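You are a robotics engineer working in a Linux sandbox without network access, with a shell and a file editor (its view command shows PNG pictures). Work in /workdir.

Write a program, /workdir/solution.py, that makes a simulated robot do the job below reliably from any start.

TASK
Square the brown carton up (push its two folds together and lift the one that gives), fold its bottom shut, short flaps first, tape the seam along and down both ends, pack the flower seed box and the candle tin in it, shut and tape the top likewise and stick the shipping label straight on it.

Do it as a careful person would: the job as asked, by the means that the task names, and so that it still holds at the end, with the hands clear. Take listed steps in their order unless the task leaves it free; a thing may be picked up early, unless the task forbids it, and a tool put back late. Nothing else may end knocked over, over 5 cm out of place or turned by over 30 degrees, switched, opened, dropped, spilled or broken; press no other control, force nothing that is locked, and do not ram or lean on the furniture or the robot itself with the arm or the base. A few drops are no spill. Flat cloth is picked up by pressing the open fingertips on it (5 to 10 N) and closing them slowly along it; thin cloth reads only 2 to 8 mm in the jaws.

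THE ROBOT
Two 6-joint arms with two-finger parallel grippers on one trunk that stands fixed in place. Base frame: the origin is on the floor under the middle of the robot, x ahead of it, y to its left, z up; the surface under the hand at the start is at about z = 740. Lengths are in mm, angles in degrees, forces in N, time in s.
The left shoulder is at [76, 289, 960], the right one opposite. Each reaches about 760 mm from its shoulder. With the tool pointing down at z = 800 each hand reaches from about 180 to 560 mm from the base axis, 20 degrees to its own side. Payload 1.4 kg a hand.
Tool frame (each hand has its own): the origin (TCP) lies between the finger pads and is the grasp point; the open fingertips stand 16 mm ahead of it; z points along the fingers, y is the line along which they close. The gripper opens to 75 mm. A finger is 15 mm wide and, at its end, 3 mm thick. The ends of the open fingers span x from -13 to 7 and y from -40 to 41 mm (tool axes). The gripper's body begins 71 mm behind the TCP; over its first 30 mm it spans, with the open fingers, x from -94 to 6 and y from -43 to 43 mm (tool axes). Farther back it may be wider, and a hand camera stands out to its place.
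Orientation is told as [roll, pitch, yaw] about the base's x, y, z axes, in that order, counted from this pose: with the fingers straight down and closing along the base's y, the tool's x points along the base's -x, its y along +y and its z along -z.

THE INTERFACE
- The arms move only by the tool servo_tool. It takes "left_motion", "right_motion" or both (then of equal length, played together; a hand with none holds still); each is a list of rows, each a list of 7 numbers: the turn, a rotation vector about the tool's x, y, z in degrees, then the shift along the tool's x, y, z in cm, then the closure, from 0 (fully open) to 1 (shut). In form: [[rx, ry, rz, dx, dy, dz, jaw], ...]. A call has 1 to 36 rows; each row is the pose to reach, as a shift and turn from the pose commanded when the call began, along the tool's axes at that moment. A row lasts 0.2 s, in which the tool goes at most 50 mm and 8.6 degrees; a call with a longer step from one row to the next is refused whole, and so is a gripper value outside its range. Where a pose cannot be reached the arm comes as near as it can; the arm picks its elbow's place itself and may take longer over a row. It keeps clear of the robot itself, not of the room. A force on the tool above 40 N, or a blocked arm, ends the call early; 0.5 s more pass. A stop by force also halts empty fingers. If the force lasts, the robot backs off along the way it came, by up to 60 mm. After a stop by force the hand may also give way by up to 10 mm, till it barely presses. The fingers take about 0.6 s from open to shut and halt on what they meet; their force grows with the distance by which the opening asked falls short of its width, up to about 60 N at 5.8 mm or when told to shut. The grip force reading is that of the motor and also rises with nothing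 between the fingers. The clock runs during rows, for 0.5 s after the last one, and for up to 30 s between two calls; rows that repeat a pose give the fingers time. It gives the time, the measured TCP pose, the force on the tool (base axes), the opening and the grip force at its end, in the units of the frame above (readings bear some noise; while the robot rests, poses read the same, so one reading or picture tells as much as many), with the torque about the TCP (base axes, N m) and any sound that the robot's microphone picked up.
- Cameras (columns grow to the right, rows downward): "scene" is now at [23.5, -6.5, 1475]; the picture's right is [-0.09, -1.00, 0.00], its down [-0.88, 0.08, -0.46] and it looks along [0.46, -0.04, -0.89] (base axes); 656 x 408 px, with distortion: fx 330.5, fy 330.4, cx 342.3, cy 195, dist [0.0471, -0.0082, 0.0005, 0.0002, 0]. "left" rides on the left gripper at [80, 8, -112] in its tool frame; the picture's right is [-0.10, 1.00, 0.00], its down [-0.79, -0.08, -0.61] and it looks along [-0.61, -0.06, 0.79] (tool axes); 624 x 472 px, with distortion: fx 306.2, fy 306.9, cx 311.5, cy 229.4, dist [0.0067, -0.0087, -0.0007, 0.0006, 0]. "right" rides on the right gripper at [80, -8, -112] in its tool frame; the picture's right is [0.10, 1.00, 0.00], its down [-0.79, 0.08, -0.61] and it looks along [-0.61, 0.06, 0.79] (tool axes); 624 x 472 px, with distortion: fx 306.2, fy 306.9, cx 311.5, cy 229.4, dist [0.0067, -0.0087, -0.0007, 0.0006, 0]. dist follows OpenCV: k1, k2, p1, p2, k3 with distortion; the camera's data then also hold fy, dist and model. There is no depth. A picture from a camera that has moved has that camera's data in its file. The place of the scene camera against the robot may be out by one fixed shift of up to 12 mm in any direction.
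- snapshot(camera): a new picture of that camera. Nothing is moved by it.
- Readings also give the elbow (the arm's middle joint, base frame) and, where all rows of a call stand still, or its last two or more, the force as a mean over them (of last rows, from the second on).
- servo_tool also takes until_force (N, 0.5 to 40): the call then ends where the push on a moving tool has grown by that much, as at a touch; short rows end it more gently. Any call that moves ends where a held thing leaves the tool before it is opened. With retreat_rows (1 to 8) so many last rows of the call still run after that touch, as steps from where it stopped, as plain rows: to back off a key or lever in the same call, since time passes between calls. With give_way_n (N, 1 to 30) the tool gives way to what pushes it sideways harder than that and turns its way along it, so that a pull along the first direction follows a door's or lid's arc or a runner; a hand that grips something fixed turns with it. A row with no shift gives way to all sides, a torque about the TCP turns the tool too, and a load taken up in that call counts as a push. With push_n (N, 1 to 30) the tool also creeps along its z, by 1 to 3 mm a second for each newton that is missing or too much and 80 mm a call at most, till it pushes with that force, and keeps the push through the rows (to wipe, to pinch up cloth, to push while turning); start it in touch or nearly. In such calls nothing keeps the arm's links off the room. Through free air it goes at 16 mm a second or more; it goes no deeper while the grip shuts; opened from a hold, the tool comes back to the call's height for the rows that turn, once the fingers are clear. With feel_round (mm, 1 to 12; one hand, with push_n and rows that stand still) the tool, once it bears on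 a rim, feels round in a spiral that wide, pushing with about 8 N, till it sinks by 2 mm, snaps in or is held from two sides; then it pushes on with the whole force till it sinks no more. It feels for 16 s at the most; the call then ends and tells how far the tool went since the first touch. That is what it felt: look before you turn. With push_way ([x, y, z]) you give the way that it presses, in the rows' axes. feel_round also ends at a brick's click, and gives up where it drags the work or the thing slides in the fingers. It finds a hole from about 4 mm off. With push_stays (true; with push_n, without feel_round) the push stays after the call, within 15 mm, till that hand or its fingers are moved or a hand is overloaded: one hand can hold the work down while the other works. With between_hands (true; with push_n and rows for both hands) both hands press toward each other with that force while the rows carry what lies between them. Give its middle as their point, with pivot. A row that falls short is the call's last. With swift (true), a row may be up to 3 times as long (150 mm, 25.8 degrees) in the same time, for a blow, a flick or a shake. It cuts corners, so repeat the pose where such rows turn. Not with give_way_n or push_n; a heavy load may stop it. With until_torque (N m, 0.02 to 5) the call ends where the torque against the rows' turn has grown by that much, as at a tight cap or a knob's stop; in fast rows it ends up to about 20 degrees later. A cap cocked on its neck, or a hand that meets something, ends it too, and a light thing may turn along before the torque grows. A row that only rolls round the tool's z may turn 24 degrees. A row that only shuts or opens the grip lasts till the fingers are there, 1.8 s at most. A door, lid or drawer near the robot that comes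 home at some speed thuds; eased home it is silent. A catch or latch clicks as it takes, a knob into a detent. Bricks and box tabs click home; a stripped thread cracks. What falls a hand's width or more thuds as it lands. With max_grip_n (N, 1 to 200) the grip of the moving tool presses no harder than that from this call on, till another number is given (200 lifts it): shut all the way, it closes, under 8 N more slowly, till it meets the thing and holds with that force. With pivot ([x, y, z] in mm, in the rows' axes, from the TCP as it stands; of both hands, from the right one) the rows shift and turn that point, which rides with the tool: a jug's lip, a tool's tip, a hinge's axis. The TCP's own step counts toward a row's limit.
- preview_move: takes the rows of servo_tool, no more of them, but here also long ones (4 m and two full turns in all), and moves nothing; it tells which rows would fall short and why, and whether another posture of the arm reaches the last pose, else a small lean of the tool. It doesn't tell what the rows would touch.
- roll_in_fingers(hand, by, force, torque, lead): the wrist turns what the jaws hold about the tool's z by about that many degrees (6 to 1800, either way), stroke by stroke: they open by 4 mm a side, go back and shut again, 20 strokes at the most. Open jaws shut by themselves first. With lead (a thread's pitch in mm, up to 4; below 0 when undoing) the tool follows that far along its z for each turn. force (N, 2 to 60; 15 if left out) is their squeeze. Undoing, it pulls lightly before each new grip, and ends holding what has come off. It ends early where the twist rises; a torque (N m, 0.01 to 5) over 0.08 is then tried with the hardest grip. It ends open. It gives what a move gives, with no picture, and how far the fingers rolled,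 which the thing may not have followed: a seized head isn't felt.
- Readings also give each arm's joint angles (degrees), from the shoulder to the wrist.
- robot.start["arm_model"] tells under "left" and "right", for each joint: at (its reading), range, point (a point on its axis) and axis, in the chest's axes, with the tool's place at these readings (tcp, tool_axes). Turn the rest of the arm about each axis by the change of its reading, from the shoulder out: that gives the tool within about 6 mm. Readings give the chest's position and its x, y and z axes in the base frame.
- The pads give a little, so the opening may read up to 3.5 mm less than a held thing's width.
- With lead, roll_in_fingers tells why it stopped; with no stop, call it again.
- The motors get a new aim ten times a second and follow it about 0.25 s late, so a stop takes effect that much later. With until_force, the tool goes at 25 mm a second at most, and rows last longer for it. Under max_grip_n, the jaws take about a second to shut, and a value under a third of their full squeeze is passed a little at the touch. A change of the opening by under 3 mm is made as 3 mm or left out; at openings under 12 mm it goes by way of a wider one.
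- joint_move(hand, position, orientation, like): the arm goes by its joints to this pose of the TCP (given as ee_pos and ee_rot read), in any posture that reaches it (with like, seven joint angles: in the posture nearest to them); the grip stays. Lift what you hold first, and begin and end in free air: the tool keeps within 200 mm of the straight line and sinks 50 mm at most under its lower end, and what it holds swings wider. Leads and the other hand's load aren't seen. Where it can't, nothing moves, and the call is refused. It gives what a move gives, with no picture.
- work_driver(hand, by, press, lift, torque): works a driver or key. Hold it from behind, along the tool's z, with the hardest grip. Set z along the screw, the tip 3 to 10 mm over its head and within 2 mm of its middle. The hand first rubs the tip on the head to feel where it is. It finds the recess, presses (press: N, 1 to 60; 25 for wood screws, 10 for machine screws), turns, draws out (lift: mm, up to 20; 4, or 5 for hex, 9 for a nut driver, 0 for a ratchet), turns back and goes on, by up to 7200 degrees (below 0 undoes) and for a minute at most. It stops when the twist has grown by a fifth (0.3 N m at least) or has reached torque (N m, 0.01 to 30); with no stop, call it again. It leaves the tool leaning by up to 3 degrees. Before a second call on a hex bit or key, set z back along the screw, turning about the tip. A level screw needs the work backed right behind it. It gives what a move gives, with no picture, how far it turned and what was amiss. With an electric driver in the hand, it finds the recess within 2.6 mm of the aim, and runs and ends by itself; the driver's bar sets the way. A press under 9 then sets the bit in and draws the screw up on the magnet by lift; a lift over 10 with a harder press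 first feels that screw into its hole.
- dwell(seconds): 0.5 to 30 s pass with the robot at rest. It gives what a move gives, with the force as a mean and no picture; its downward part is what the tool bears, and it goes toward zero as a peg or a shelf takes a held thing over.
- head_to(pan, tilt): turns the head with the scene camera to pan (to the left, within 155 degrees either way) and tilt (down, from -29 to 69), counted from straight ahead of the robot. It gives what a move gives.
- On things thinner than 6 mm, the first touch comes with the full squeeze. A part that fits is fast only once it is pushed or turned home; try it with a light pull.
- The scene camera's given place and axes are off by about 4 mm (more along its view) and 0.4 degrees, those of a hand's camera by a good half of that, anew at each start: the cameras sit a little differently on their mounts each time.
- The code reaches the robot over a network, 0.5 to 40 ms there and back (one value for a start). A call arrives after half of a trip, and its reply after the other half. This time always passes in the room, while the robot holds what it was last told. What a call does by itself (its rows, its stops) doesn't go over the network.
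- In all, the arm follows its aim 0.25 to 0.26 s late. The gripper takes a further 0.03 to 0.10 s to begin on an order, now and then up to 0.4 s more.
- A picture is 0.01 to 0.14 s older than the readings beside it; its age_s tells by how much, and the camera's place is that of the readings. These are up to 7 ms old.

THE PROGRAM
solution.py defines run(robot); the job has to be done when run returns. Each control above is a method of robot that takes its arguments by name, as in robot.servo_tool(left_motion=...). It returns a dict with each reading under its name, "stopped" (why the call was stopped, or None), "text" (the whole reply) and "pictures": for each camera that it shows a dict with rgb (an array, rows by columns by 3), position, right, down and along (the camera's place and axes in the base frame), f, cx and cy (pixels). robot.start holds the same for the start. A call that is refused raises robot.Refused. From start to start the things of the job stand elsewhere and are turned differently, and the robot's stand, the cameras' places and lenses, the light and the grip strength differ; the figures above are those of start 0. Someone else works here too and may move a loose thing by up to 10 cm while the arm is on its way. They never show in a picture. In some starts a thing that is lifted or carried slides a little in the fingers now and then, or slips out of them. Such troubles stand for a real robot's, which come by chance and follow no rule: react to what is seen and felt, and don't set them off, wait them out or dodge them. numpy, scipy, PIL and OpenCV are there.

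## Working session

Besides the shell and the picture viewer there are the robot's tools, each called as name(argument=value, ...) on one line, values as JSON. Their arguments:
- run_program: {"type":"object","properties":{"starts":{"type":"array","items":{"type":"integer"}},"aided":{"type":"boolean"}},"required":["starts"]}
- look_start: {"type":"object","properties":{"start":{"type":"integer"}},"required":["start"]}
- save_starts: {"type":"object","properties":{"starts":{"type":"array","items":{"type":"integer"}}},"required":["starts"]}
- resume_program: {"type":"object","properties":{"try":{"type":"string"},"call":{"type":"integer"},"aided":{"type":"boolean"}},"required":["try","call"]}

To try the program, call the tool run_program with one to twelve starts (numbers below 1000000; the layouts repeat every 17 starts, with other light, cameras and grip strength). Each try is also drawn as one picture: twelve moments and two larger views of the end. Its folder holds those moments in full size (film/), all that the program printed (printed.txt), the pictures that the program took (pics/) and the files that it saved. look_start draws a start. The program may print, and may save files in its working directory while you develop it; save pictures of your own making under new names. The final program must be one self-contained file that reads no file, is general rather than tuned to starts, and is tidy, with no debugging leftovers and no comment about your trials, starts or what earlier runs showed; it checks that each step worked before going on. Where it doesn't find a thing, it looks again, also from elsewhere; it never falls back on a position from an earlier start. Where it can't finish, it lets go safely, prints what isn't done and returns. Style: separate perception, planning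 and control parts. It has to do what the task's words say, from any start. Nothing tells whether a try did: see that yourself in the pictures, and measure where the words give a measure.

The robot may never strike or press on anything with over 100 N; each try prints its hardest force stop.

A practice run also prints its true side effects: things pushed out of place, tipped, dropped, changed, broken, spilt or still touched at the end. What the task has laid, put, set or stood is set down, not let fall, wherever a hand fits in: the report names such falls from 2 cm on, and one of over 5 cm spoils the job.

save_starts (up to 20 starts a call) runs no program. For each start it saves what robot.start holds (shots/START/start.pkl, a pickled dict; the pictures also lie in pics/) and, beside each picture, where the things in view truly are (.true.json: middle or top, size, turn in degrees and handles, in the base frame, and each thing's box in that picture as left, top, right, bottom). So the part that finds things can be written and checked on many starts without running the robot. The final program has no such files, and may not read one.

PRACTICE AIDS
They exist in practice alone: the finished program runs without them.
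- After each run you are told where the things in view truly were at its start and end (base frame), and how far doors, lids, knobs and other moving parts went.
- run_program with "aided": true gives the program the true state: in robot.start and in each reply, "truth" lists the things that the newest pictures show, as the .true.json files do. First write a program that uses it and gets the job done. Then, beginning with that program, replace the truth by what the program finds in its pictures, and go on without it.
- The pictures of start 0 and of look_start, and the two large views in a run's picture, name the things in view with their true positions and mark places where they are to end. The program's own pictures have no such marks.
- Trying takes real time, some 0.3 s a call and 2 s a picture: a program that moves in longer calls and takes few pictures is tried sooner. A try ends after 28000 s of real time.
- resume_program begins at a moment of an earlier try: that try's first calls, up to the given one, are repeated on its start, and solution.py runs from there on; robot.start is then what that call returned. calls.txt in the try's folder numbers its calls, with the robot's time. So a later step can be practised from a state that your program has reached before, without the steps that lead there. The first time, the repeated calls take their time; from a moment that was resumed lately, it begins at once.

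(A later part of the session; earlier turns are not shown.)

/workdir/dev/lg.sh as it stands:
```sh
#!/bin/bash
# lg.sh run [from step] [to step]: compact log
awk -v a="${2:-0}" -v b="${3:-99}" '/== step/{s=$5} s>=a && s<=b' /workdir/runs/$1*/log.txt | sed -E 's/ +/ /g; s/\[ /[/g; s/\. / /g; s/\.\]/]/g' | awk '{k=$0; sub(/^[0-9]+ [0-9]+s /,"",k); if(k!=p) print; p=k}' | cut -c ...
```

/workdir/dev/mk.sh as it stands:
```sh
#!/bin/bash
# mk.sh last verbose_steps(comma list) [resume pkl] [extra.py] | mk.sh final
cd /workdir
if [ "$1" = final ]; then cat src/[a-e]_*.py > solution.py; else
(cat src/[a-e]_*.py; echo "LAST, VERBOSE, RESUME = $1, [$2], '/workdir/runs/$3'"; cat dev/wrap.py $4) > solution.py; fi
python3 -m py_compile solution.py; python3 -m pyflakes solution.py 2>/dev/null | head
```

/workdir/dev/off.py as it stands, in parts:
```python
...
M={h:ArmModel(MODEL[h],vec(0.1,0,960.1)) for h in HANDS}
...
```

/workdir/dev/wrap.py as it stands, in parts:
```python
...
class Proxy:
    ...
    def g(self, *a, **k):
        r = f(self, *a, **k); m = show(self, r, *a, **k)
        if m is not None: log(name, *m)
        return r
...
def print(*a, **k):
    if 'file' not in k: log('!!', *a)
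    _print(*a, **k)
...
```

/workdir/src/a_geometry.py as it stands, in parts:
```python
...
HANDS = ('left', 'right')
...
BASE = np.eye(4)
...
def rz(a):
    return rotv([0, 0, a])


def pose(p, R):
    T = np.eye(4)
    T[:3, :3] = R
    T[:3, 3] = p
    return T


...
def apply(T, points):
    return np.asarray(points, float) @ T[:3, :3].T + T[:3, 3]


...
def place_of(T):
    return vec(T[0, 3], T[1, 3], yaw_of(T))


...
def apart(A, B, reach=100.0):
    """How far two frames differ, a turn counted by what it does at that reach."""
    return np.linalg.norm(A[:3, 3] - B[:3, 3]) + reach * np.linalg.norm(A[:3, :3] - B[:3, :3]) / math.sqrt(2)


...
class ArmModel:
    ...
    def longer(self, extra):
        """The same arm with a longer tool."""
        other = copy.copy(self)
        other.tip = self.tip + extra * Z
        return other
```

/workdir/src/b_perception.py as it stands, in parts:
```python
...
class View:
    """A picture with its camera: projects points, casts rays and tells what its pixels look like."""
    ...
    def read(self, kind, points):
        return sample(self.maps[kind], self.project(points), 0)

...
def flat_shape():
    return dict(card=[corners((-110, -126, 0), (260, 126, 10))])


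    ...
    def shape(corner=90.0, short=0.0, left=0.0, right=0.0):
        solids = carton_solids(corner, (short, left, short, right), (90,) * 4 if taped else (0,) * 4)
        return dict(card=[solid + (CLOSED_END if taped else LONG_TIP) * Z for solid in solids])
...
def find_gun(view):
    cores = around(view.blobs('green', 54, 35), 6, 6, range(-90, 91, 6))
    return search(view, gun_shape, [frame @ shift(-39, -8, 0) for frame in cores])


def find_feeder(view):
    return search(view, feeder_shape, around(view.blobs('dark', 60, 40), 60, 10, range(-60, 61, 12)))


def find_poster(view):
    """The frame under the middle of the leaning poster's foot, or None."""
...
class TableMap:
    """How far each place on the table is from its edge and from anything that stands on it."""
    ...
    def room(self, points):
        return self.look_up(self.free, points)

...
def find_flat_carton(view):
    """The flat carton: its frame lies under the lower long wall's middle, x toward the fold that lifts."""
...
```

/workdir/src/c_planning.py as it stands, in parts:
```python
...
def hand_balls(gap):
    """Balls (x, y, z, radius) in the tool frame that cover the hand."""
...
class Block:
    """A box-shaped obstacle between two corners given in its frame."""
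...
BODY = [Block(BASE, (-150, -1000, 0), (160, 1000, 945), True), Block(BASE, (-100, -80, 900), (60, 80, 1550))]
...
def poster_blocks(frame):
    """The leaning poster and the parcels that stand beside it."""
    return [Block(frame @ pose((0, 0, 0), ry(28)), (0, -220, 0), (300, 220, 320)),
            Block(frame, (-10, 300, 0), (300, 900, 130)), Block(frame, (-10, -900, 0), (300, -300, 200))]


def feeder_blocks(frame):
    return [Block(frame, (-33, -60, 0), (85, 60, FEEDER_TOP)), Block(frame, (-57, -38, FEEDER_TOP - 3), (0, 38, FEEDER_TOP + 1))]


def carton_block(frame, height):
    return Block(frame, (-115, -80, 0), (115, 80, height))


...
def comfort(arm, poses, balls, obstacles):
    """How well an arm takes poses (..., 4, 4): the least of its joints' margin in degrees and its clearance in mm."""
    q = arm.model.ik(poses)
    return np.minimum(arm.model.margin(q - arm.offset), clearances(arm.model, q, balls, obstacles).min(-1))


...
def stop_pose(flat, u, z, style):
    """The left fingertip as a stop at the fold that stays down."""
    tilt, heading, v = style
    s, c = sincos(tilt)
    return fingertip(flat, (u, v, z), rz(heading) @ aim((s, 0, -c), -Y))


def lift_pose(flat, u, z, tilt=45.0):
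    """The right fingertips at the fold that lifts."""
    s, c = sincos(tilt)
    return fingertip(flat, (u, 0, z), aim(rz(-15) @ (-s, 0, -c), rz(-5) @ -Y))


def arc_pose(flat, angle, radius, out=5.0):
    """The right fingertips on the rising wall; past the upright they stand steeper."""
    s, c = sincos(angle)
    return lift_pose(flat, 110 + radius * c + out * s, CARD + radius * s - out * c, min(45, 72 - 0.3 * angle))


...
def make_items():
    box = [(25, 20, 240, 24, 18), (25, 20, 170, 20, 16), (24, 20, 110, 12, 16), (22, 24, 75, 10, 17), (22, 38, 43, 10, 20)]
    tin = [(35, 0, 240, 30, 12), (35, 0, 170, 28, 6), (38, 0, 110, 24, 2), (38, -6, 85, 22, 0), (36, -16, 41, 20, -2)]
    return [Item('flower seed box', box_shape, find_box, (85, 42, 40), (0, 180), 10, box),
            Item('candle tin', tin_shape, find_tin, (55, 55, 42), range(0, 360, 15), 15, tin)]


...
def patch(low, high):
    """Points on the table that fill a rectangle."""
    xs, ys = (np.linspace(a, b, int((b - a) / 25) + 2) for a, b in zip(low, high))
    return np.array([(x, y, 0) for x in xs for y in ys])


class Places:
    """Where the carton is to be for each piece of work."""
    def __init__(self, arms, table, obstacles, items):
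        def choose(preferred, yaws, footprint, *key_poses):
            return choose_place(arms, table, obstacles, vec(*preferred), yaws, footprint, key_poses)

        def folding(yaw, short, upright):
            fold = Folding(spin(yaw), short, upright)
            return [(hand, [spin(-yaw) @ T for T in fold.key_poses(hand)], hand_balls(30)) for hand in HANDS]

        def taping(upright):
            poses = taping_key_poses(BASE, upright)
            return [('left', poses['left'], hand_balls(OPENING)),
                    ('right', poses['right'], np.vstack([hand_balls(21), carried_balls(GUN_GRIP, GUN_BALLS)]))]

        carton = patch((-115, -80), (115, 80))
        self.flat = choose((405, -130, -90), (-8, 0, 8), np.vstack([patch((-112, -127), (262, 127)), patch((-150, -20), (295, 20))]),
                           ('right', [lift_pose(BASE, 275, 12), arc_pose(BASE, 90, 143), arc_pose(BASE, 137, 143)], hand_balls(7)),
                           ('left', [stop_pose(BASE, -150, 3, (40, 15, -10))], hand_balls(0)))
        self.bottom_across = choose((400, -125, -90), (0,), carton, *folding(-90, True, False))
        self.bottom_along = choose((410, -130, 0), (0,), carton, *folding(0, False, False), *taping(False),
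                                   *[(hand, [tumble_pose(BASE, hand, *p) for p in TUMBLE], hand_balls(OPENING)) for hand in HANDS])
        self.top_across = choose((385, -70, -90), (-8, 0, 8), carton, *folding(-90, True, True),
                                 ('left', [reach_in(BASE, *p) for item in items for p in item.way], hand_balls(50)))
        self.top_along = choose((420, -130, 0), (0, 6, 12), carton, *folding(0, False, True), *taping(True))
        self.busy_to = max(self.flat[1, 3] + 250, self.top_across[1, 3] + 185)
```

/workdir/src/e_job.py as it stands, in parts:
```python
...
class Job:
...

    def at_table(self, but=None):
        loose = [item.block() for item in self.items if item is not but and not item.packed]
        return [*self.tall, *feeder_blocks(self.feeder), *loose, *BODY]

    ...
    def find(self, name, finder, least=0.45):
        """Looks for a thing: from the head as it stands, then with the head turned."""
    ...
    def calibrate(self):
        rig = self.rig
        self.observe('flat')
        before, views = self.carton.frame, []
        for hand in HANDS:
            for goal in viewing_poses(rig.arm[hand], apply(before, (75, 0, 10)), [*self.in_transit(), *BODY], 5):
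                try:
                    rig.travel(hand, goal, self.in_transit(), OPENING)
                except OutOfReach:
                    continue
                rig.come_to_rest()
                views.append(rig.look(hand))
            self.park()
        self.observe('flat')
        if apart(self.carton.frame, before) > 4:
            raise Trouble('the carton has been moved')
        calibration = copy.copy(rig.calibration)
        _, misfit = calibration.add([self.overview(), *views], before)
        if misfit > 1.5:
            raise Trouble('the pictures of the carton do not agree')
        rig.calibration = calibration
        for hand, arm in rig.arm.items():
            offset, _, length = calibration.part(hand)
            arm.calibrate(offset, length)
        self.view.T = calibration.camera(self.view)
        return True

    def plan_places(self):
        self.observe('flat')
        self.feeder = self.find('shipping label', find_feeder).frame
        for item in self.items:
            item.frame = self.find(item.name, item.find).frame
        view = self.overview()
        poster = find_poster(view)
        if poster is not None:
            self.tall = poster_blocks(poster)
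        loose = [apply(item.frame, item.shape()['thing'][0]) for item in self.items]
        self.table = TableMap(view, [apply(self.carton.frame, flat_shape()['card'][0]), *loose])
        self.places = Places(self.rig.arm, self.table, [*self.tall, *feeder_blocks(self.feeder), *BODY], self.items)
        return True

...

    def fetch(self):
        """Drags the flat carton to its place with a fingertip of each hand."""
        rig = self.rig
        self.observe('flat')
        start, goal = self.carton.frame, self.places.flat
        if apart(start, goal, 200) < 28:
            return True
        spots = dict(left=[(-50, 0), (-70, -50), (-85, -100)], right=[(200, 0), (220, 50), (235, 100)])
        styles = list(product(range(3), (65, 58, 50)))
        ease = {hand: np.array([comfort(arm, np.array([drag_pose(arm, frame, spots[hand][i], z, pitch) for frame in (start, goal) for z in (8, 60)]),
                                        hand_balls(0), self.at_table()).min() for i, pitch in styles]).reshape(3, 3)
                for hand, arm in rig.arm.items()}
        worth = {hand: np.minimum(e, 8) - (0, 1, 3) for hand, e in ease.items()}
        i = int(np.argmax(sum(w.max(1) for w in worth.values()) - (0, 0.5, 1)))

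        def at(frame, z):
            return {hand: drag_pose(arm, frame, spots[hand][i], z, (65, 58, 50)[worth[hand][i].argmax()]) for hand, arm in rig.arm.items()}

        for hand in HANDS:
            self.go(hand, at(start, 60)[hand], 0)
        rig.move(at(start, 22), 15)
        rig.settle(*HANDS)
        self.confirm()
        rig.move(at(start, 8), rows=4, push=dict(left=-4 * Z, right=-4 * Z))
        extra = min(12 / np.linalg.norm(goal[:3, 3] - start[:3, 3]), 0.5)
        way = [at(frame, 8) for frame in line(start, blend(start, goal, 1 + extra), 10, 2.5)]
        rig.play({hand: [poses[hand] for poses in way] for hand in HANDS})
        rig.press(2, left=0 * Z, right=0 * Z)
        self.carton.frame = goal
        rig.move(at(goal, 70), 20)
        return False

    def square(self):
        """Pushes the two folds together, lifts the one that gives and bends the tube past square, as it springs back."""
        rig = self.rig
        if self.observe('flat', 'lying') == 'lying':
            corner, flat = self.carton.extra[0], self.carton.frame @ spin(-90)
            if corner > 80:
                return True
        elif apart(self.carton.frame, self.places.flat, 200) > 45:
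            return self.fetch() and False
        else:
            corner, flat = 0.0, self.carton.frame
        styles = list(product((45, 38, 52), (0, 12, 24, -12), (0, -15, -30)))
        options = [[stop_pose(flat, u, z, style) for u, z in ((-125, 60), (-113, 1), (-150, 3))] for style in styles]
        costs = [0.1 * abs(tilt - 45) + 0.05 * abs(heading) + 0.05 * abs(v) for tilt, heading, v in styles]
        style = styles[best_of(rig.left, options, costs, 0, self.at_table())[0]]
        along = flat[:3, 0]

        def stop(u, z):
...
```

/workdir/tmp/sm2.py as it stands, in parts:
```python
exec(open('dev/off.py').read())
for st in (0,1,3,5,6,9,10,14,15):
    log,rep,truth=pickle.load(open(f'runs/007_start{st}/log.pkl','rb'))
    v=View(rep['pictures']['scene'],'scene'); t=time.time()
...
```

```bash
cd /workdir && python3 - <<'E'
p='src/c_planning.py'; s=open(p).read()
s=s.replace('''def carton_block(frame, height):''','''def gun_blocks(frame):
    return [Block(frame, (-153, -27, 0), (-25, -6, 42)), Block(frame, (70, -63, 0), (153, 0, 56)),
            *[Block(frame @ pose((39, 8, 0), rz(turn)), (-53, -15, 0), (53, 15, 55)) for turn in range(0, 180, 30)]]


def carton_block(frame, height):''')
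old=s[s.index("        self.flat = choose("):s.index("        self.bottom_across = choose(")]
new='''        lifting = [lift_pose(BASE, 280, 0), arc_pose(BASE, 90, 143), arc_pose(BASE, 137, 143)]
        self.flat = choose((405, -115, -90), range(-20, 21, 5), np.vstack([patch((-112, -127), (262, 127)), patch((-150, -20), (295, 20))]),
                           ('right', lifting, hand_balls(7)), ('left', [stop_pose(BASE, -150, 3, (40, 15, -10))], hand_balls(0)))
'''
s=s.replace(old,new)
open(p,'w').write(s)
p='src/e_job.py'; s=open(p).read()
s=s.replace("return [*self.tall, *feeder_blocks(self.feeder), *loose, *BODY]","return [*self.fixtures(), *loose]")
s=s.replace('''    def at_table(self, but=None):''','''    def fixtures(self):
        return [*self.tall, *feeder_blocks(self.feeder), *gun_blocks(self.gun), *BODY]

    def at_table(self, but=None):''')
s=s.replace("""        self.feeder = self.find('shipping label', find_feeder).frame
        for item in self.items:""","""        self.feeder = self.find('shipping label', find_feeder).frame
        self.gun = self.find('tape gun', find_gun).frame
        for item in self.items:""")
s=s.replace("[*self.tall, *feeder_blocks(self.feeder), *BODY], self.items)","self.fixtures(), self.items)")
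open(p,'w').write(s)
E
cat > tmp/sm1.py <<'E'
exec(open('dev/off.py').read())
class A:
    def __init__(s,h): s.model=M[h].longer(-3.5); s.offset=np.zeros(6)
arms={h:A(h) for h in HANDS}
for st in (0,1,3,5,6,9,10,14,15):
    log,rep,truth=pickle.load(open(f'runs/007_start{st}/log.pkl','rb'))
    v=View(rep['pictures']['scene'],'scene')
    c=find_flat_carton(v); f=find_feeder(v); p=find_poster(v); items=make_items(); g=find_gun(v)
    for it in items: it.frame=it.find(v).frame
    loose=[apply(it.frame,it.shape()['thing'][0]) for it in items]
    tm=TableMap(v,[apply(c.frame,flat_shape()['card'][0]),*loose])
    obs=[*poster_blocks(p),*feeder_blocks(f.frame),*gun_blocks(g.frame),*BODY]
    t1=time.time()
    P=Places(arms,tm,obs,items)
    F=P.flat
    print(st,'gun',place_of(g.frame).round(),[place_of(getattr(P,k)).round().astype(int).tolist() for k in ('flat','bottom_across','bottom_along','top_across','top_along')],round(P.busy_to),f'{time.time()-t1:.1f}s',
      comfort(arms['right'],np.array([lift_pose(F,280,0),arc_pose(F,137,143)]),hand_balls(7),obs).round(),comfort(arms['left'],stop_pose(F,-150,3,(40,15,-10)),hand_balls(0),obs).round(), tm.room(apply(F,patch((-112,-127),(262,127)))).min().round())
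E
python3 tmp/sm1.py
```

```text
0 gun [ 372. -535.   16.] [[415, -95, -80], [400, -125, -90], [430, -110, 0], [385, -70, -90], [420, -130, 6]] 155 7.2s [ 9. 49.] 27.0 42.0
1 gun [ 519. -598.   10.] [[435, -115, -90], [400, -125, -90], [430, -110, 0], [385, -70, -90], [430, -130, 6]] 135 7.3s [30. 53.] 57.0 3.0
3 gun [ 494. -642.    3.] [[405, -115, -90], [400, -125, -90], [420, -130, 0], [385, -70, -90], [420, -140, 6]] 135 7.4s [34. 57.] 57.0 23.0
5 gun [ 594. -647.    3.] [[435, -115, -90], [400, -125, -90], [430, -110, 0], [395, -70, -90], [430, -130, 6]] 135 7.5s [30. 53.] 57.0 3.0
6 gun [ 523. -530.   10.] [[355, -135, -80], [400, -125, -90], [430, -110, 0], [385, -70, -90], [420, -130, 6]] 115 7.4s [11. 53.] 10.0 0.0
9 gun [ 555. -582.    7.] [[435, -115, -90], [400, -125, -90], [430, -110, 0], [395, -70, -90], [430, -130, 6]] 135 7.4s [30. 53.] 38.0 0.0
10 gun [ 437. -560.   14.] [[395, -95, -80], [400, -125, -90], [430, -110, 0], [385, -70, -90], [420, -130, 6]] 155 7.3s [13. 51.] 30.0 23.0
14 gun [ 600. -648.    2.] [[435, -115, -90], [400, -125, -90], [430, -110, 0], [385, -70, -90], [430, -130, 6]] 135 7.4s [30. 53.] 57.0 5.0
15 gun [ 466. -541.  -11.] [[405, -115, -95], [400, -125, -90], [430, -110, 0], [385, -70, -90], [420, -130, 6]] 135 7.2s [14. 61.] 16.0 46.0
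```

```bash
cd /workdir && python3 - <<'E'
p='src/e_job.py'; s=open(p).read()
s=s.replace('''        if apart(start, goal, 200) < 28:
            return True
''','''        if self.ready_to_square():
            return True
''')
s=s.replace('''    def fetch(self):
''','''    def ready_to_square(self):
        frame = self.carton.frame
        room = comfort(self.rig.right, lift_pose(frame, 275, 0), hand_balls(7), self.at_table())
        return apart(frame, self.places.flat, 200) < (32 if room > 3 else 12)

    def fetch(self):
''')
s=s.replace('''        elif apart(self.carton.frame, self.places.flat, 200) > 45:
            return self.fetch() and False
''','''        elif not self.fetch():
            return False
''')
open(p,'w').write(s)
E
dev/mk.sh 11 7
```

```text
(no output)
```

run_program(starts=[15,0], aided=true)

```text
start 15: the program ran to its end; ended at 837 s after 820 calls; force stops 0; side effects: none; picture: runs/063_start15/film.png
truly, at the start (base frame, mm): brown carton middle [369.0, -47.0, 742.0], turned -66.0 degrees; flower seed box middle [374.0, 279.0, 760.0], turned -20.0 degrees; brown carton inside top [329.0, -65.0, 818.0], turned -66.0 degrees; candle tin middle [447.0, 159.0, 761.0], turned -176.0 degrees; shipping label middle [537.0, 191.0, 815.0], turned -100.0 degrees; brown carton left bottom flap middle [277.0, -50.0, 748.0], turned to 0.0 degrees (shut 90.0, open 0.0); brown carton front bottom flap middle [288.0, -84.0, 742.0], turned to 0.0 degrees (shut 90.0, open 0.0); brown carton left wall middle [355.0, -15.0, 748.0], turned to 2.0 degrees (shut 90.0, open 0.0); brown carton left top flap middle [432.0, 20.0, 748.0], turned to 0.0 degrees (shut 90.0, open 0.0); brown carton back bottom flap middle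 [350.0, -220.0, 751.0], turned to 0.0 degrees (shut 90.0, open 0.0); brown carton front top flap middle [450.0, -10.0, 742.0], turned to 0.0 degrees (shut 90.0, open 0.0); brown carton back wall middle [431.0, -183.0, 751.0], turned to 178.0 degrees (shut 90.0, open 0.0); brown carton back top flap middle [512.0, -147.0, 751.0], turned to 0.0 degrees (shut 90.0, open 0.0); spare tape roll middle [385.0, 405.0, 764.0], turned -90.0 degrees; label feeder middle [563.0, 186.0, 777.0], turned -100.0 degrees; spare printer roll middle [605.0, 375.0, 780.0], turned -90.0 degrees
truly, at the end (base frame, mm): brown carton middle [421.0, -32.0, 866.0], turned -180.0 degrees; flower seed box middle [374.0, 279.0, 760.0], turned -20.0 degrees; brown carton inside top [421.0, -109.0, 911.0], turned -180.0 degrees; candle tin middle [447.0, 159.0, 761.0], turned -176.0 degrees; shipping label middle [537.0, 191.0, 815.0], turned -100.0 degrees; spare tape roll middle [385.0, 405.0, 764.0], turned -90.0 degrees; green tape gun middle [458.0, -570.0, 769.0], turned 10.0 degrees; spare tape roll middle [465.0, -705.0, 764.0], turned -90.0 degrees; brown carton back wall middle [421.0, -186.0, 866.0], turned to 90.4 degrees (shut 90.0, open 0.0); spare printer roll middle [605.0, 375.0, 780.0], turned -90.0 degrees; brown carton back bottom flap middle [421.0, -147.0, 917.0], turned to 90.3 degrees (shut 90.0, open 0.0); brown carton right wall middle [309.0, -110.0, 866.0], turned to 89.6 degrees (shut 90.0, open 0.0); brown carton right bottom flap middle [347.0, -109.0, 913.0], turned to 90.2 degrees (shut 90.0, open 0.0); label feeder middle [563.0, 186.0, 777.0], turned -100.0 degrees
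truly, parts that move: brown carton left bottom flap turns from 90 (shut) to 0 (open) degrees: 0 at the start, 0 to 141.8 on the way, 90.1 at the end; brown carton front bottom flap turns from 90 (shut) to 0 (open) degrees: 0 at the start, -0.2 to 90.4 on the way, 90.3 at the end; brown carton left wall turns from 90 (shut) to 0 (open) degrees: 2 at the start, 2 to 135 on the way, 89.6 at the end; brown carton left top flap turns from 90 (shut) to 0 (open) degrees: 0 at the start, 0 to 0 on the way, 0 at the end; brown carton back bottom flap turns from 90 (shut) to 0 (open) degrees: 0 at the start, -14.1 to 90.3 on the way, 90.3 at the end; brown carton front top flap turns from 90 (shut) to 0 (open) degrees: 0 at the start, -1.3 to 3.9 on the way, 1 at the end; brown carton back wall turns from 90 (shut) to 0 (open) degrees: 178 at the start, 45 to 178 on the way, 90.4 at the end; brown carton back top flap turns from 90 (shut) to 0 (open) degrees: 0 at the start, 0 to 2.7 on the way, 0.7 at the end
[0:0] [1:6] [2:52] [3:52] [4:52] [5:52] [6:194] [7:240] [8:291] [9:309] [10:473] trouble: stopped in row 9 (right hand): the held thing left the tool
trouble: the tape does not come off the roll
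end [820, 837.0]

start 0: the program ran to its end; ended at 666 s after 611 calls; force stops 0; side effects: none; picture: runs/063_start0/film.png
truly, at the start (base frame, mm): brown carton middle [381.0, -168.0, 742.0], turned -89.0 degrees; flower seed box middle [248.0, -14.0, 760.0], turned 103.0 degrees; brown carton inside top [337.0, -169.0, 818.0], turned -89.0 degrees; candle tin middle [320.0, 88.0, 761.0], turned -126.0 degrees; shipping label middle [522.0, 143.0, 815.0], turned -114.0 degrees; brown carton left bottom flap middle [296.0, -135.0, 748.0], turned to 0.0 degrees (shut 90.0, open 0.0); brown carton front bottom flap middle [292.0, -170.0, 742.0], turned to 0.0 degrees (shut 90.0, open 0.0); brown carton left wall middle [381.0, -133.0, 748.0], turned to 2.0 degrees (shut 90.0, open 0.0); label feeder middle [546.0, 132.0, 777.0], turned -114.0 degrees; brown carton back bottom flap middle [295.0, -320.0, 751.0], turned to 0.0 degrees (shut 90.0, open 0.0); brown carton left top flap middle [466.0, -132.0, 748.0], turned to 0.0 degrees (shut 90.0, open 0.0); brown carton back wall middle [384.0, -318.0, 751.0], turned to 178.0 degrees (shut 90.0, open 0.0); brown carton front top flap middle [470.0, -167.0, 742.0], turned to 0.0 degrees (shut 90.0, open 0.0); brown carton back top flap middle [473.0, -317.0, 751.0], turned to 0.0 degrees (shut 90.0, open 0.0); spare tape roll middle [335.0, 405.0, 764.0], turned -90.0 degrees; spare printer roll middle [555.0, 375.0, 780.0], turned -90.0 degrees
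truly, at the end (base frame, mm): brown carton middle [428.0, -25.0, 866.0], turned -180.0 degrees; flower seed box middle [363.0, 222.0, 760.0], turned -179.0 degrees; brown carton inside top [429.0, -101.0, 911.0], turned -180.0 degrees; candle tin middle [260.0, 182.0, 761.0], turned 125.0 degrees; shipping label middle [522.0, 143.0, 815.0], turned -114.0 degrees; spare tape roll middle [335.0, 405.0, 764.0], turned -90.0 degrees; green tape gun middle [367.0, -528.0, 769.0], turned 18.0 degrees; spare tape roll middle [415.0, -705.0, 764.0], turned -90.0 degrees; spare printer roll middle [555.0, 375.0, 780.0], turned -90.0 degrees; brown carton back wall middle [427.0, -178.0, 866.0], turned to 90.6 degrees (shut 90.0, open 0.0); brown carton back bottom flap middle [427.0, -140.0, 917.0], turned to 90.3 degrees (shut 90.0, open 0.0); brown carton right wall middle [316.0, -102.0, 866.0], turned to 89.4 degrees (shut 90.0, open 0.0); brown carton right bottom flap middle [354.0, -102.0, 913.0], turned to 90.0 degrees (shut 90.0, open 0.0)
truly, parts that move: brown carton left bottom flap turns from 90 (shut) to 0 (open) degrees: 0 at the start, 0 to 142.8 on the way, 90 at the end; brown carton front bottom flap turns from 90 (shut) to 0 (open) degrees: 0 at the start, -1 to 90.3 on the way, 90.3 at the end; brown carton left wall turns from 90 (shut) to 0 (open) degrees: 2 at the start, 2 to 135 on the way, 89.4 at the end; brown carton back bottom flap turns from 90 (shut) to 0 (open) degrees: 0 at the start, -14.9 to 90.3 on the way, 90.3 at the end; brown carton left top flap turns from 90 (shut) to 0 (open) degrees: 0 at the start, 0 to 9.1 on the way, 1.2 at the end; brown carton back wall turns from 90 (shut) to 0 (open) degrees: 178 at the start, 45 to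 178 on the way, 90.6 at the end; brown carton front top flap turns from 90 (shut) to 0 (open) degrees: 0 at the start, -1 to 12.7 on the way, 1.2 at the end; brown carton back top flap turns from 90 (shut) to 0 (open) degrees: 0 at the start, -5 to 2.6 on the way, 0.6 at the end
[0:0] [1:6] [2:53] [3:53] [4:81] [5:111] [6:137] [7:183] [8:234] [9:252] [10:440] end [611, 666.0]
```

```bash
cd /workdir; dev/lg.sh 063_start15 5 5 | grep -E 'pic|!!|find' | cut -c1-90| head -20; dev/lg.sh 063_start15 9 10 | cut -c1-130 | grep -v ' roll ' | head -70
```

```text
52 68s find carton [375.3 -42.1 -65.8] [] q0.84
65 92s pic w=2 c[369, -47, 742] y-66 t0
78 107s pic w=2 c[415, -121, 742] y-95 t0
78 107s find carton [422 -116.4 -95.2] [] q0.82
87 117s pic w=2 c[415, -121, 742] y-95 t0
100 129s pic w=2 c[409, -121, 742] y-94 t0
100 129s find carton [415.3 -116.2 -93.9] [] q0.83
113 141s pic w=2 c[409, -121, 742] y-94 t0
126 153s pic w=2 c[409, -121, 742] y-94 t0
126 153s find carton [415.5 -116.2 -93.9] [] q0.83
139 164s pic w=2 c[409, -121, 742] y-94 t0
152 176s pic w=2 c[409, -121, 742] y-94 t0
152 176s find carton [415.3 -116.3 -94 ] [] q0.83
159 186s pic w=2 c[409, -121, 742] y-94 t0
172 198s pic w=2 c[409, -121, 742] y-94 t0
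172 198s find carton [415.5 -116.3 -94.2] [] q0.83
181 207s pic w=2 c[409, -121, 742] y-94 t0
194 219s pic w=2 c[409, -121, 742] y-94 t0
194 219s find carton [415 -116.5 -94.6] [] q0.83
309 384s == step 9 fold the bottom shut
309 384s find carton [428 -113.8 -88.2] [89 3 5 -1] q0.64
318 395s pic w=90 c[344, -117, 866] y-88 t90
318 395s refit q0.62 d1
322 400s grip left 3.0
331 410s pic w=90 c[324, -126, 866] y-89 t90
331 410s find carton [407.9 -125.2 91.2] [87 3 -0 3] q0.62
338 422s pic w=90 c[324, -126, 866] y-89 t90
338 422s refit q0.59 d1
390 476s pic RB=87 c[326, -126, 866] y-90 t90
390 476s find carton [408.1 -124 -89.3] [88 87 2 -2] q0.71
395 485s pic LB=86 w=89 c[326, -126, 866] y-90 t90
395 485s refit q0.68 d1
399 490s grip right 3.0
408 504s pic RB=87 w=89 c[424, -33, 866] y-180 t90
408 504s find carton [429.4 -107.6 -0.9] [90 88 -2 0] q0.64
415 515s pic LB=86 RB=87 w=89 c[424, -33, 866] y-180 t90
415 515s refit q0.65 d1
433 524s insist 6 [1 -5 -4] [0 5 -2]
445 530s insist 8 [-0 -6 -5] [-0 5 -4]
473 558s pic BB=53 RB=87 w=90 c[420, -33, 866] y-180 t90
473 558s find carton [425.6 -105.7 0.1] [90 86 59 54] q0.73
473 558s == step 10 tape the bottom
473 558s find carton [425.3 -105.8 0 ] [90 86 58 54] q0.73
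473 558s find tape gun [466.1 -527.8 -10.8] [] q0.64
480 564s refit q0.68 d12
480 564s approach right tape gun [457.5 -532.5 -9.9]
488 569s grip right 21.8
490 572s STOP stopped in row 9 (right hand): the held thing left the tool; the commanded pose is now the measured one
491 572s !! trouble: stopped in row 9 (right hand): the held thing left the tool
500 580s pic BB=53 RB=87 w=90 c[420, -33, 866] y-180 t90
500 580s find carton [425.9 -106 0.1] [90 86 58 55] q0.73
500 580s find tape gun [454.1 -561.3 8.7] [] q0.64
509 586s refit q0.71 d11
509 586s approach right tape gun [446.8 -566.7 9.8]
517 592s grip right 21.8
530 611s pic BB=53 FB=53 LB=87 RB=87 w=90 c[420, -33, 866] y-180 t90
530 611s refit q0.72 d0
618 666s !! trouble: the tape does not come off the roll
649 702s pic BB=53 RB=87 w=90 c[421, -33, 866] y-180 t90
649 702s find carton [426 -106.5 0 ] [90 85 59 55] q0.73
649 702s tape share 0.0
649 702s find tape gun [461.4 -565.9 9.8] [] q0.65
658 708s refit q0.71 d11
658 708s approach right tape gun [453.6 -572.2 10.6]
668 715s grip right 21.8
679 733s pic BB=53 FB=53 LB=87 RB=87 w=90 c[421, -33, 866] y-180 t90
679 733s refit q0.73 d1
820 837s pic BB=90 RB=90 w=90 c[421, -32, 866] y-180 t90
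820 837s find carton [426.3 -104.8 0.4] [89 87 74 85] q0.79
820 837s tape share 1.0
820 837s !! end [820, 837.0]
```

View /workdir/runs/063_start0/film.png

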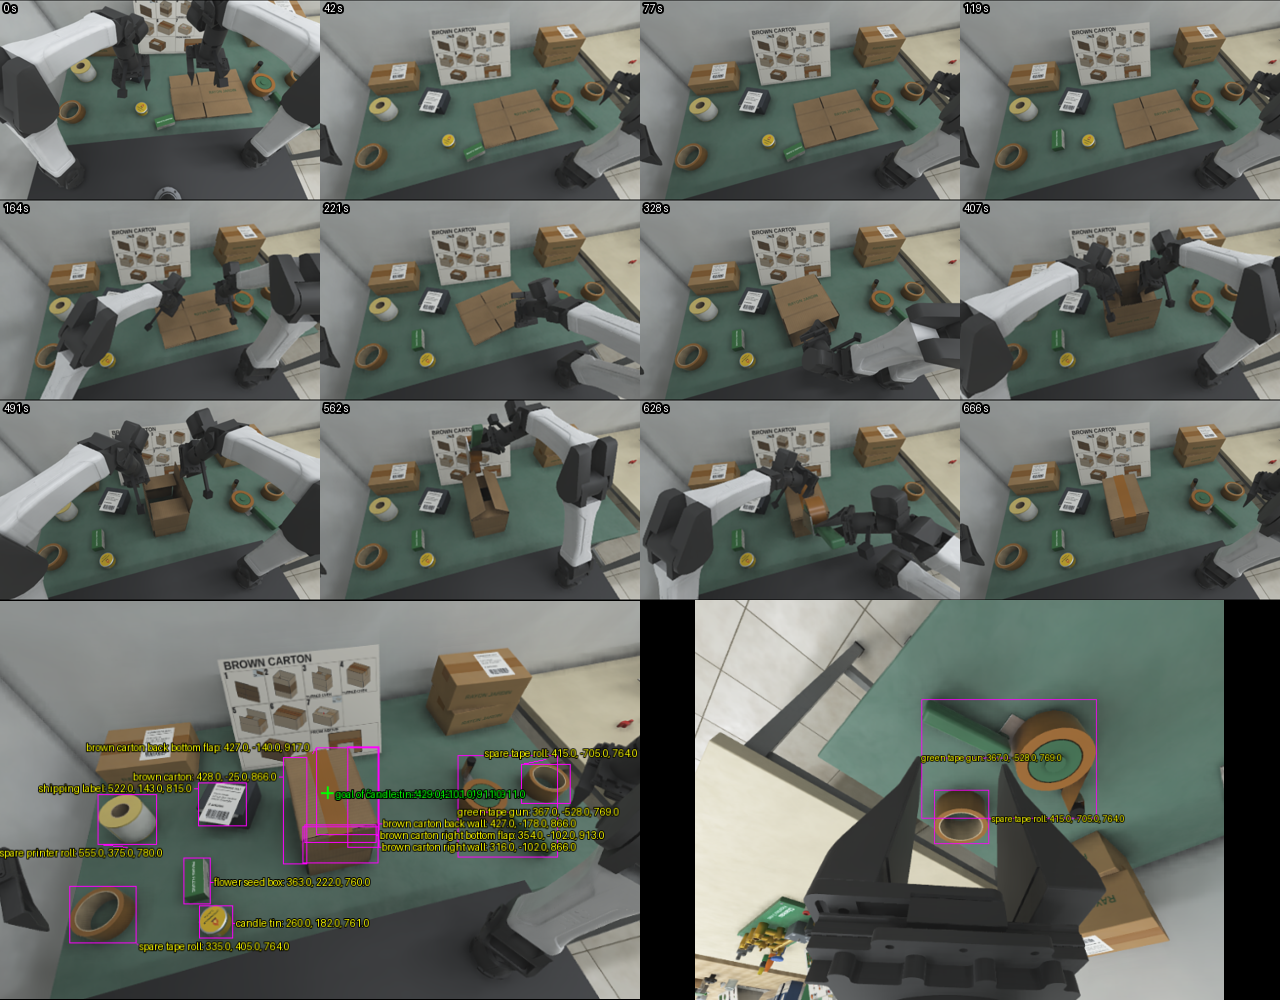

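```bash
cd /workdir && grep -h "plan_places\|find tape gun" runs/063_start15/log.txt | head -2; grep -h " add " runs/063_start*/log.txt | sed -E 's/ +/ /g'; for r in 063_start15 063_start0; do echo $r; dev/lg.sh $r 10 10 | grep -E ' roll |!!' | awk '{$1="";$2="";$3=""; print}' | sed -E 's/^ +//; s/ \[/[/' | tr '\n' ';' | cut -c1-2600; echo; done
```

```text
52 68s find tape gun [ 466.8 -527.5  -11. ] [] q0.63
52 68s plan_places [[405, -115, -95], [400, -125, -90], [430, -110, 0], [385, -70, -90], [420, -130, 6]]
53 76s add [ 378.8 -170.9 -89.8] 0.39 L [-0.6 0.7 0.4 -1. -2.3 -1.7] [ 2.5 2. -2.8] -1.2 R [-2.3 0.1 -0.1 1.9 -2. 3.6] [-1. 2. 4.8] 2.5
183 246s add [426.1 -97.4 -78.1] 0.33 L [-0.7 0.4 0.9 -1.3 -2.3 -1.9] [ 2.4 1.9 -3.5] -1.4 R [-2.3 0.8 -0.2 1.4 -2.1 3.7] [-0.9 2.2 4. ] -0.3
52 68s add [375.4 -42. -65.8] 0.27 L [-1.6 0.4 0.9 -0.5 -1.7 -2.6] [1.1 3.5 1.4] -0.2 R [-1.8 0.2 0.1 -0.9 -3.5 1. ] [0.6 2.7 5.5] 0.6
240 282s add [ 412.6 -117.5 -94.2] 0.51 L [-1.4 0.6 0.7 -0.4 -1.7 -2.2] [0.7 3.6 0.1] -0.7 R [-1.8 0.7 -0.5 -0.4 -3.7 0.7] [0.7 2.9 4.1] 1.4
063_start15
trouble: stopped in row 9 (right hand): the held thing left the tool;122 -52[130 1 -51];125 -52[124 2 -47];125 -42[124 -0 -40];125 -32[124 -1 -29];125 -22[124 -1 -21];125 -12[124 -0 -10];127 -10[130 -1 -7];127 16[127 2 17];102 16[106 1 18];102 9[109 3 18];102 9[109 2 16];90 9[89 -0 17];78 9[75 1 17];66 9[64 -0 17];66 18[66 -0 27];102 18[104 -3 27];102 9[101 -5 16] r;90 9[92 0 16];78 9[81 0 16];66 9[69 1 17];56 9[59 -0 17];56 18[60 1 28];102 18[104 -2 27];102 9[100 -2 16];90 9[95 -1 16];78 9[85 -0 16];66 9[73 1 16];56 9[62 1 16];56 18[61 1 25];102 18[106 1 26];102 9[101 -5 12];90 9[95 -1 12];78 9[85 -1 12];66 9[73 0 12];56 9[65 1 12];trouble: the tape does not come off the roll;122 -52[130 0 -52];125 -52[124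 3 -49] r;125 -42[124 -1 -42];125 -32[123 -1 -31] r;125 -22[123 -1 -21];125 -12[123 -1 -11] r;127 -10[130 -2 -8];127 16[130 3 20];102 16[102 -0 14];102 9[103 -0 12];102 9[103 0 11] r;90 9[88 1 11] r;78 9[76 0 12];66 9[63 -0 12] r;56 9[53 -0 12] r;44 9[38 0 12] r;32 9[25 1 12];20 9[13 1 12] r;8 9[2 1 12];-4 9[-10 0 12] r;-16 9[-21 -0 13] r;-28 9[-32 -0 13];-40 9[-42 1 12] r;-52 9[-55 1 12] r;-64 9[-70 3 13];-76 9[-81 -1 13] r;-88 9[-91 -3 13];-100 9[-104 -2 11] r;-102 16[-100 0 20];-133 16[-132 -1 22];-133 -14[-134 -4 -12];-120 -14[-123 1 -17];-123 -14[-120 -1 -9] r;-123 -24[-120 1 -17] r;-123 -34[-120 2 -25];-123 -44[-120 2 -35] r;-123 -54[-120 0 -47];-123 -60[-120 0 -52];-123 -60[-120 0 -55] s;-140 -55[-138 -2 -47];end[820, 837.0];

063_start0
122 -52[129 1 -50];125 -52[125 2 -45] r;125 -42[124 -2 -37] r;125 -32[124 -1 -28];125 -22[124 1 -15] r;125 -12[125 2 -9];127 -10[132 -3 -2];127 16[129 2 30];102 16[102 0 16];102 9[103 0 12];102 9[102 -1 10] r;90 9[86 -1 10] r;78 9[72 -2 10] r;66 9[60 -0 10];56 9[51 2 10] r;44 9[38 1 10] r;32 9[26 1 11];20 9[13 1 11] r;8 9[2 1 11];-4 9[-10 0 11] r;-16 9[-21 1 11] r;-28 9[-34 -0 11];-40 9[-45 0 12] r;-52 9[-56 -0 11] r;-64 9[-70 3 12];-76 9[-82 -2 12] r;-88 9[-92 -2 12] r;-100 9[-102 -2 12];-102 16[-98 -2 25];-133 16[-129 1 24];-133 -14[-131 -0 -10];-120 -14[-122 1 -16];-123 -14[-118 -2 -6] r;-123 -24[-118 1 -15];-123 -34[-118 2 -26] r;-123 -44[-119 1 -35];-123 -54[-119 1 -44] r;-123 -60[-119 1 -50];-123 -60[-120 1 -56] s;-140 -55[-134 -2 -46];end[611, 666.0];
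```

```bash
cd /workdir && python3 - <<'E'
p='src/e_job.py'; s=open(p).read()
s=s.replace("< (32 if room > 3 else 12)","< (32 if room > 1 else 12)")
s=s.replace("start[:3, 3]), 0.5)","start[:3, 3]), 1.2)")
open(p,'w').write(s)
E
dev/mk.sh 17 11,12,13,16 063_start0/state11.pkl
```

```text
(no output)
```

resume_program(try="063_start0", call=611, aided=true)

```text
start 0: the program ran to its end; ended at 1120 s after 426 calls; force stops 0; side effects: candle tin was let fall 5 cm into its place; picture: runs/064_start0/film.png
truly, at the start (base frame, mm): brown carton middle [381.0, -168.0, 742.0], turned -89.0 degrees; flower seed box middle [248.0, -14.0, 760.0], turned 103.0 degrees; brown carton inside top [337.0, -169.0, 818.0], turned -89.0 degrees; candle tin middle [320.0, 88.0, 761.0], turned -126.0 degrees; shipping label middle [522.0, 143.0, 815.0], turned -114.0 degrees; brown carton left bottom flap middle [296.0, -135.0, 748.0], turned to 0.0 degrees (shut 90.0, open 0.0); brown carton front bottom flap middle [292.0, -170.0, 742.0], turned to 0.0 degrees (shut 90.0, open 0.0); brown carton left wall middle [381.0, -133.0, 748.0], turned to 2.0 degrees (shut 90.0, open 0.0); label feeder middle [546.0, 132.0, 777.0], turned -114.0 degrees; brown carton back bottom flap middle [295.0, -320.0, 751.0], turned to 0.0 degrees (shut 90.0, open 0.0); brown carton left top flap middle [466.0, -132.0, 748.0], turned to 0.0 degrees (shut 90.0, open 0.0); brown carton back wall middle [384.0, -318.0, 751.0], turned to 178.0 degrees (shut 90.0, open 0.0); brown carton front top flap middle [470.0, -167.0, 742.0], turned to 0.0 degrees (shut 90.0, open 0.0); brown carton back top flap middle [473.0, -317.0, 751.0], turned to 0.0 degrees (shut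 90.0, open 0.0); spare tape roll middle [335.0, 405.0, 764.0], turned -90.0 degrees; spare printer roll middle [555.0, 375.0, 780.0], turned -90.0 degrees
truly, at the end (base frame, mm): brown carton middle [463.0, -69.0, 792.0], turned -88.0 degrees; flower seed box middle [428.0, -91.0, 766.0], turned -93.0 degrees; candle tin middle [362.0, 227.0, 761.0], turned -90.0 degrees; shipping label middle [522.0, 143.0, 815.0], turned -114.0 degrees; spare tape roll middle [335.0, 405.0, 764.0], turned -90.0 degrees; green tape gun middle [367.0, -528.0, 769.0], turned 18.0 degrees; spare tape roll middle [415.0, -705.0, 764.0], turned -90.0 degrees; spare printer roll middle [555.0, 375.0, 780.0], turned -90.0 degrees; brown carton right top flap middle [390.0, -185.0, 877.0], turned to -1.5 degrees (shut 90.0, open 0.0); brown carton left top flap middle [383.0, 39.0, 877.0], turned to 1.2 degrees (shut 90.0, open 0.0); brown carton right wall middle [389.0, -184.0, 792.0], turned to 89.4 degrees (shut 90.0, open 0.0); brown carton left wall middle [383.0, 40.0, 792.0], turned to 89.4 degrees (shut 90.0, open 0.0)
truly, parts that move: brown carton left bottom flap turns from 90 (shut) to 0 (open) degrees: 0 at the start, 0 to 142.8 on the way, 89.9 at the end; brown carton front bottom flap turns from 90 (shut) to 0 (open) degrees: 0 at the start, -1 to 90.3 on the way, 90.2 at the end; brown carton left wall turns from 90 (shut) to 0 (open) degrees: 2 at the start, 2 to 135 on the way, 89.4 at the end; brown carton back bottom flap turns from 90 (shut) to 0 (open) degrees: 0 at the start, -14.9 to 90.3 on the way, 90.2 at the end; brown carton left top flap turns from 90 (shut) to 0 (open) degrees: 0 at the start, 0 to 9.1 on the way, 1.2 at the end; brown carton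 back wall turns from 90 (shut) to 0 (open) degrees: 178 at the start, 45 to 178 on the way, 90.6 at the end; brown carton front top flap turns from 90 (shut) to 0 (open) degrees: 0 at the start, -1 to 12.7 on the way, 0.7 at the end; brown carton back top flap turns from 90 (shut) to 0 (open) degrees: 0 at the start, -5 to 2.6 on the way, -0 at the end
[11:611] [12:676] trouble: stopped in row 9 (left hand): the held thing left the tool
[13:783] trouble: the candle tin does not go in
trouble: the candle tin does not go in
trouble: stopped in row 7 (left hand): the held thing left the tool
trouble: the candle tin does not go in
trouble: the candle tin does not go in
not done: pack the candle tin
```

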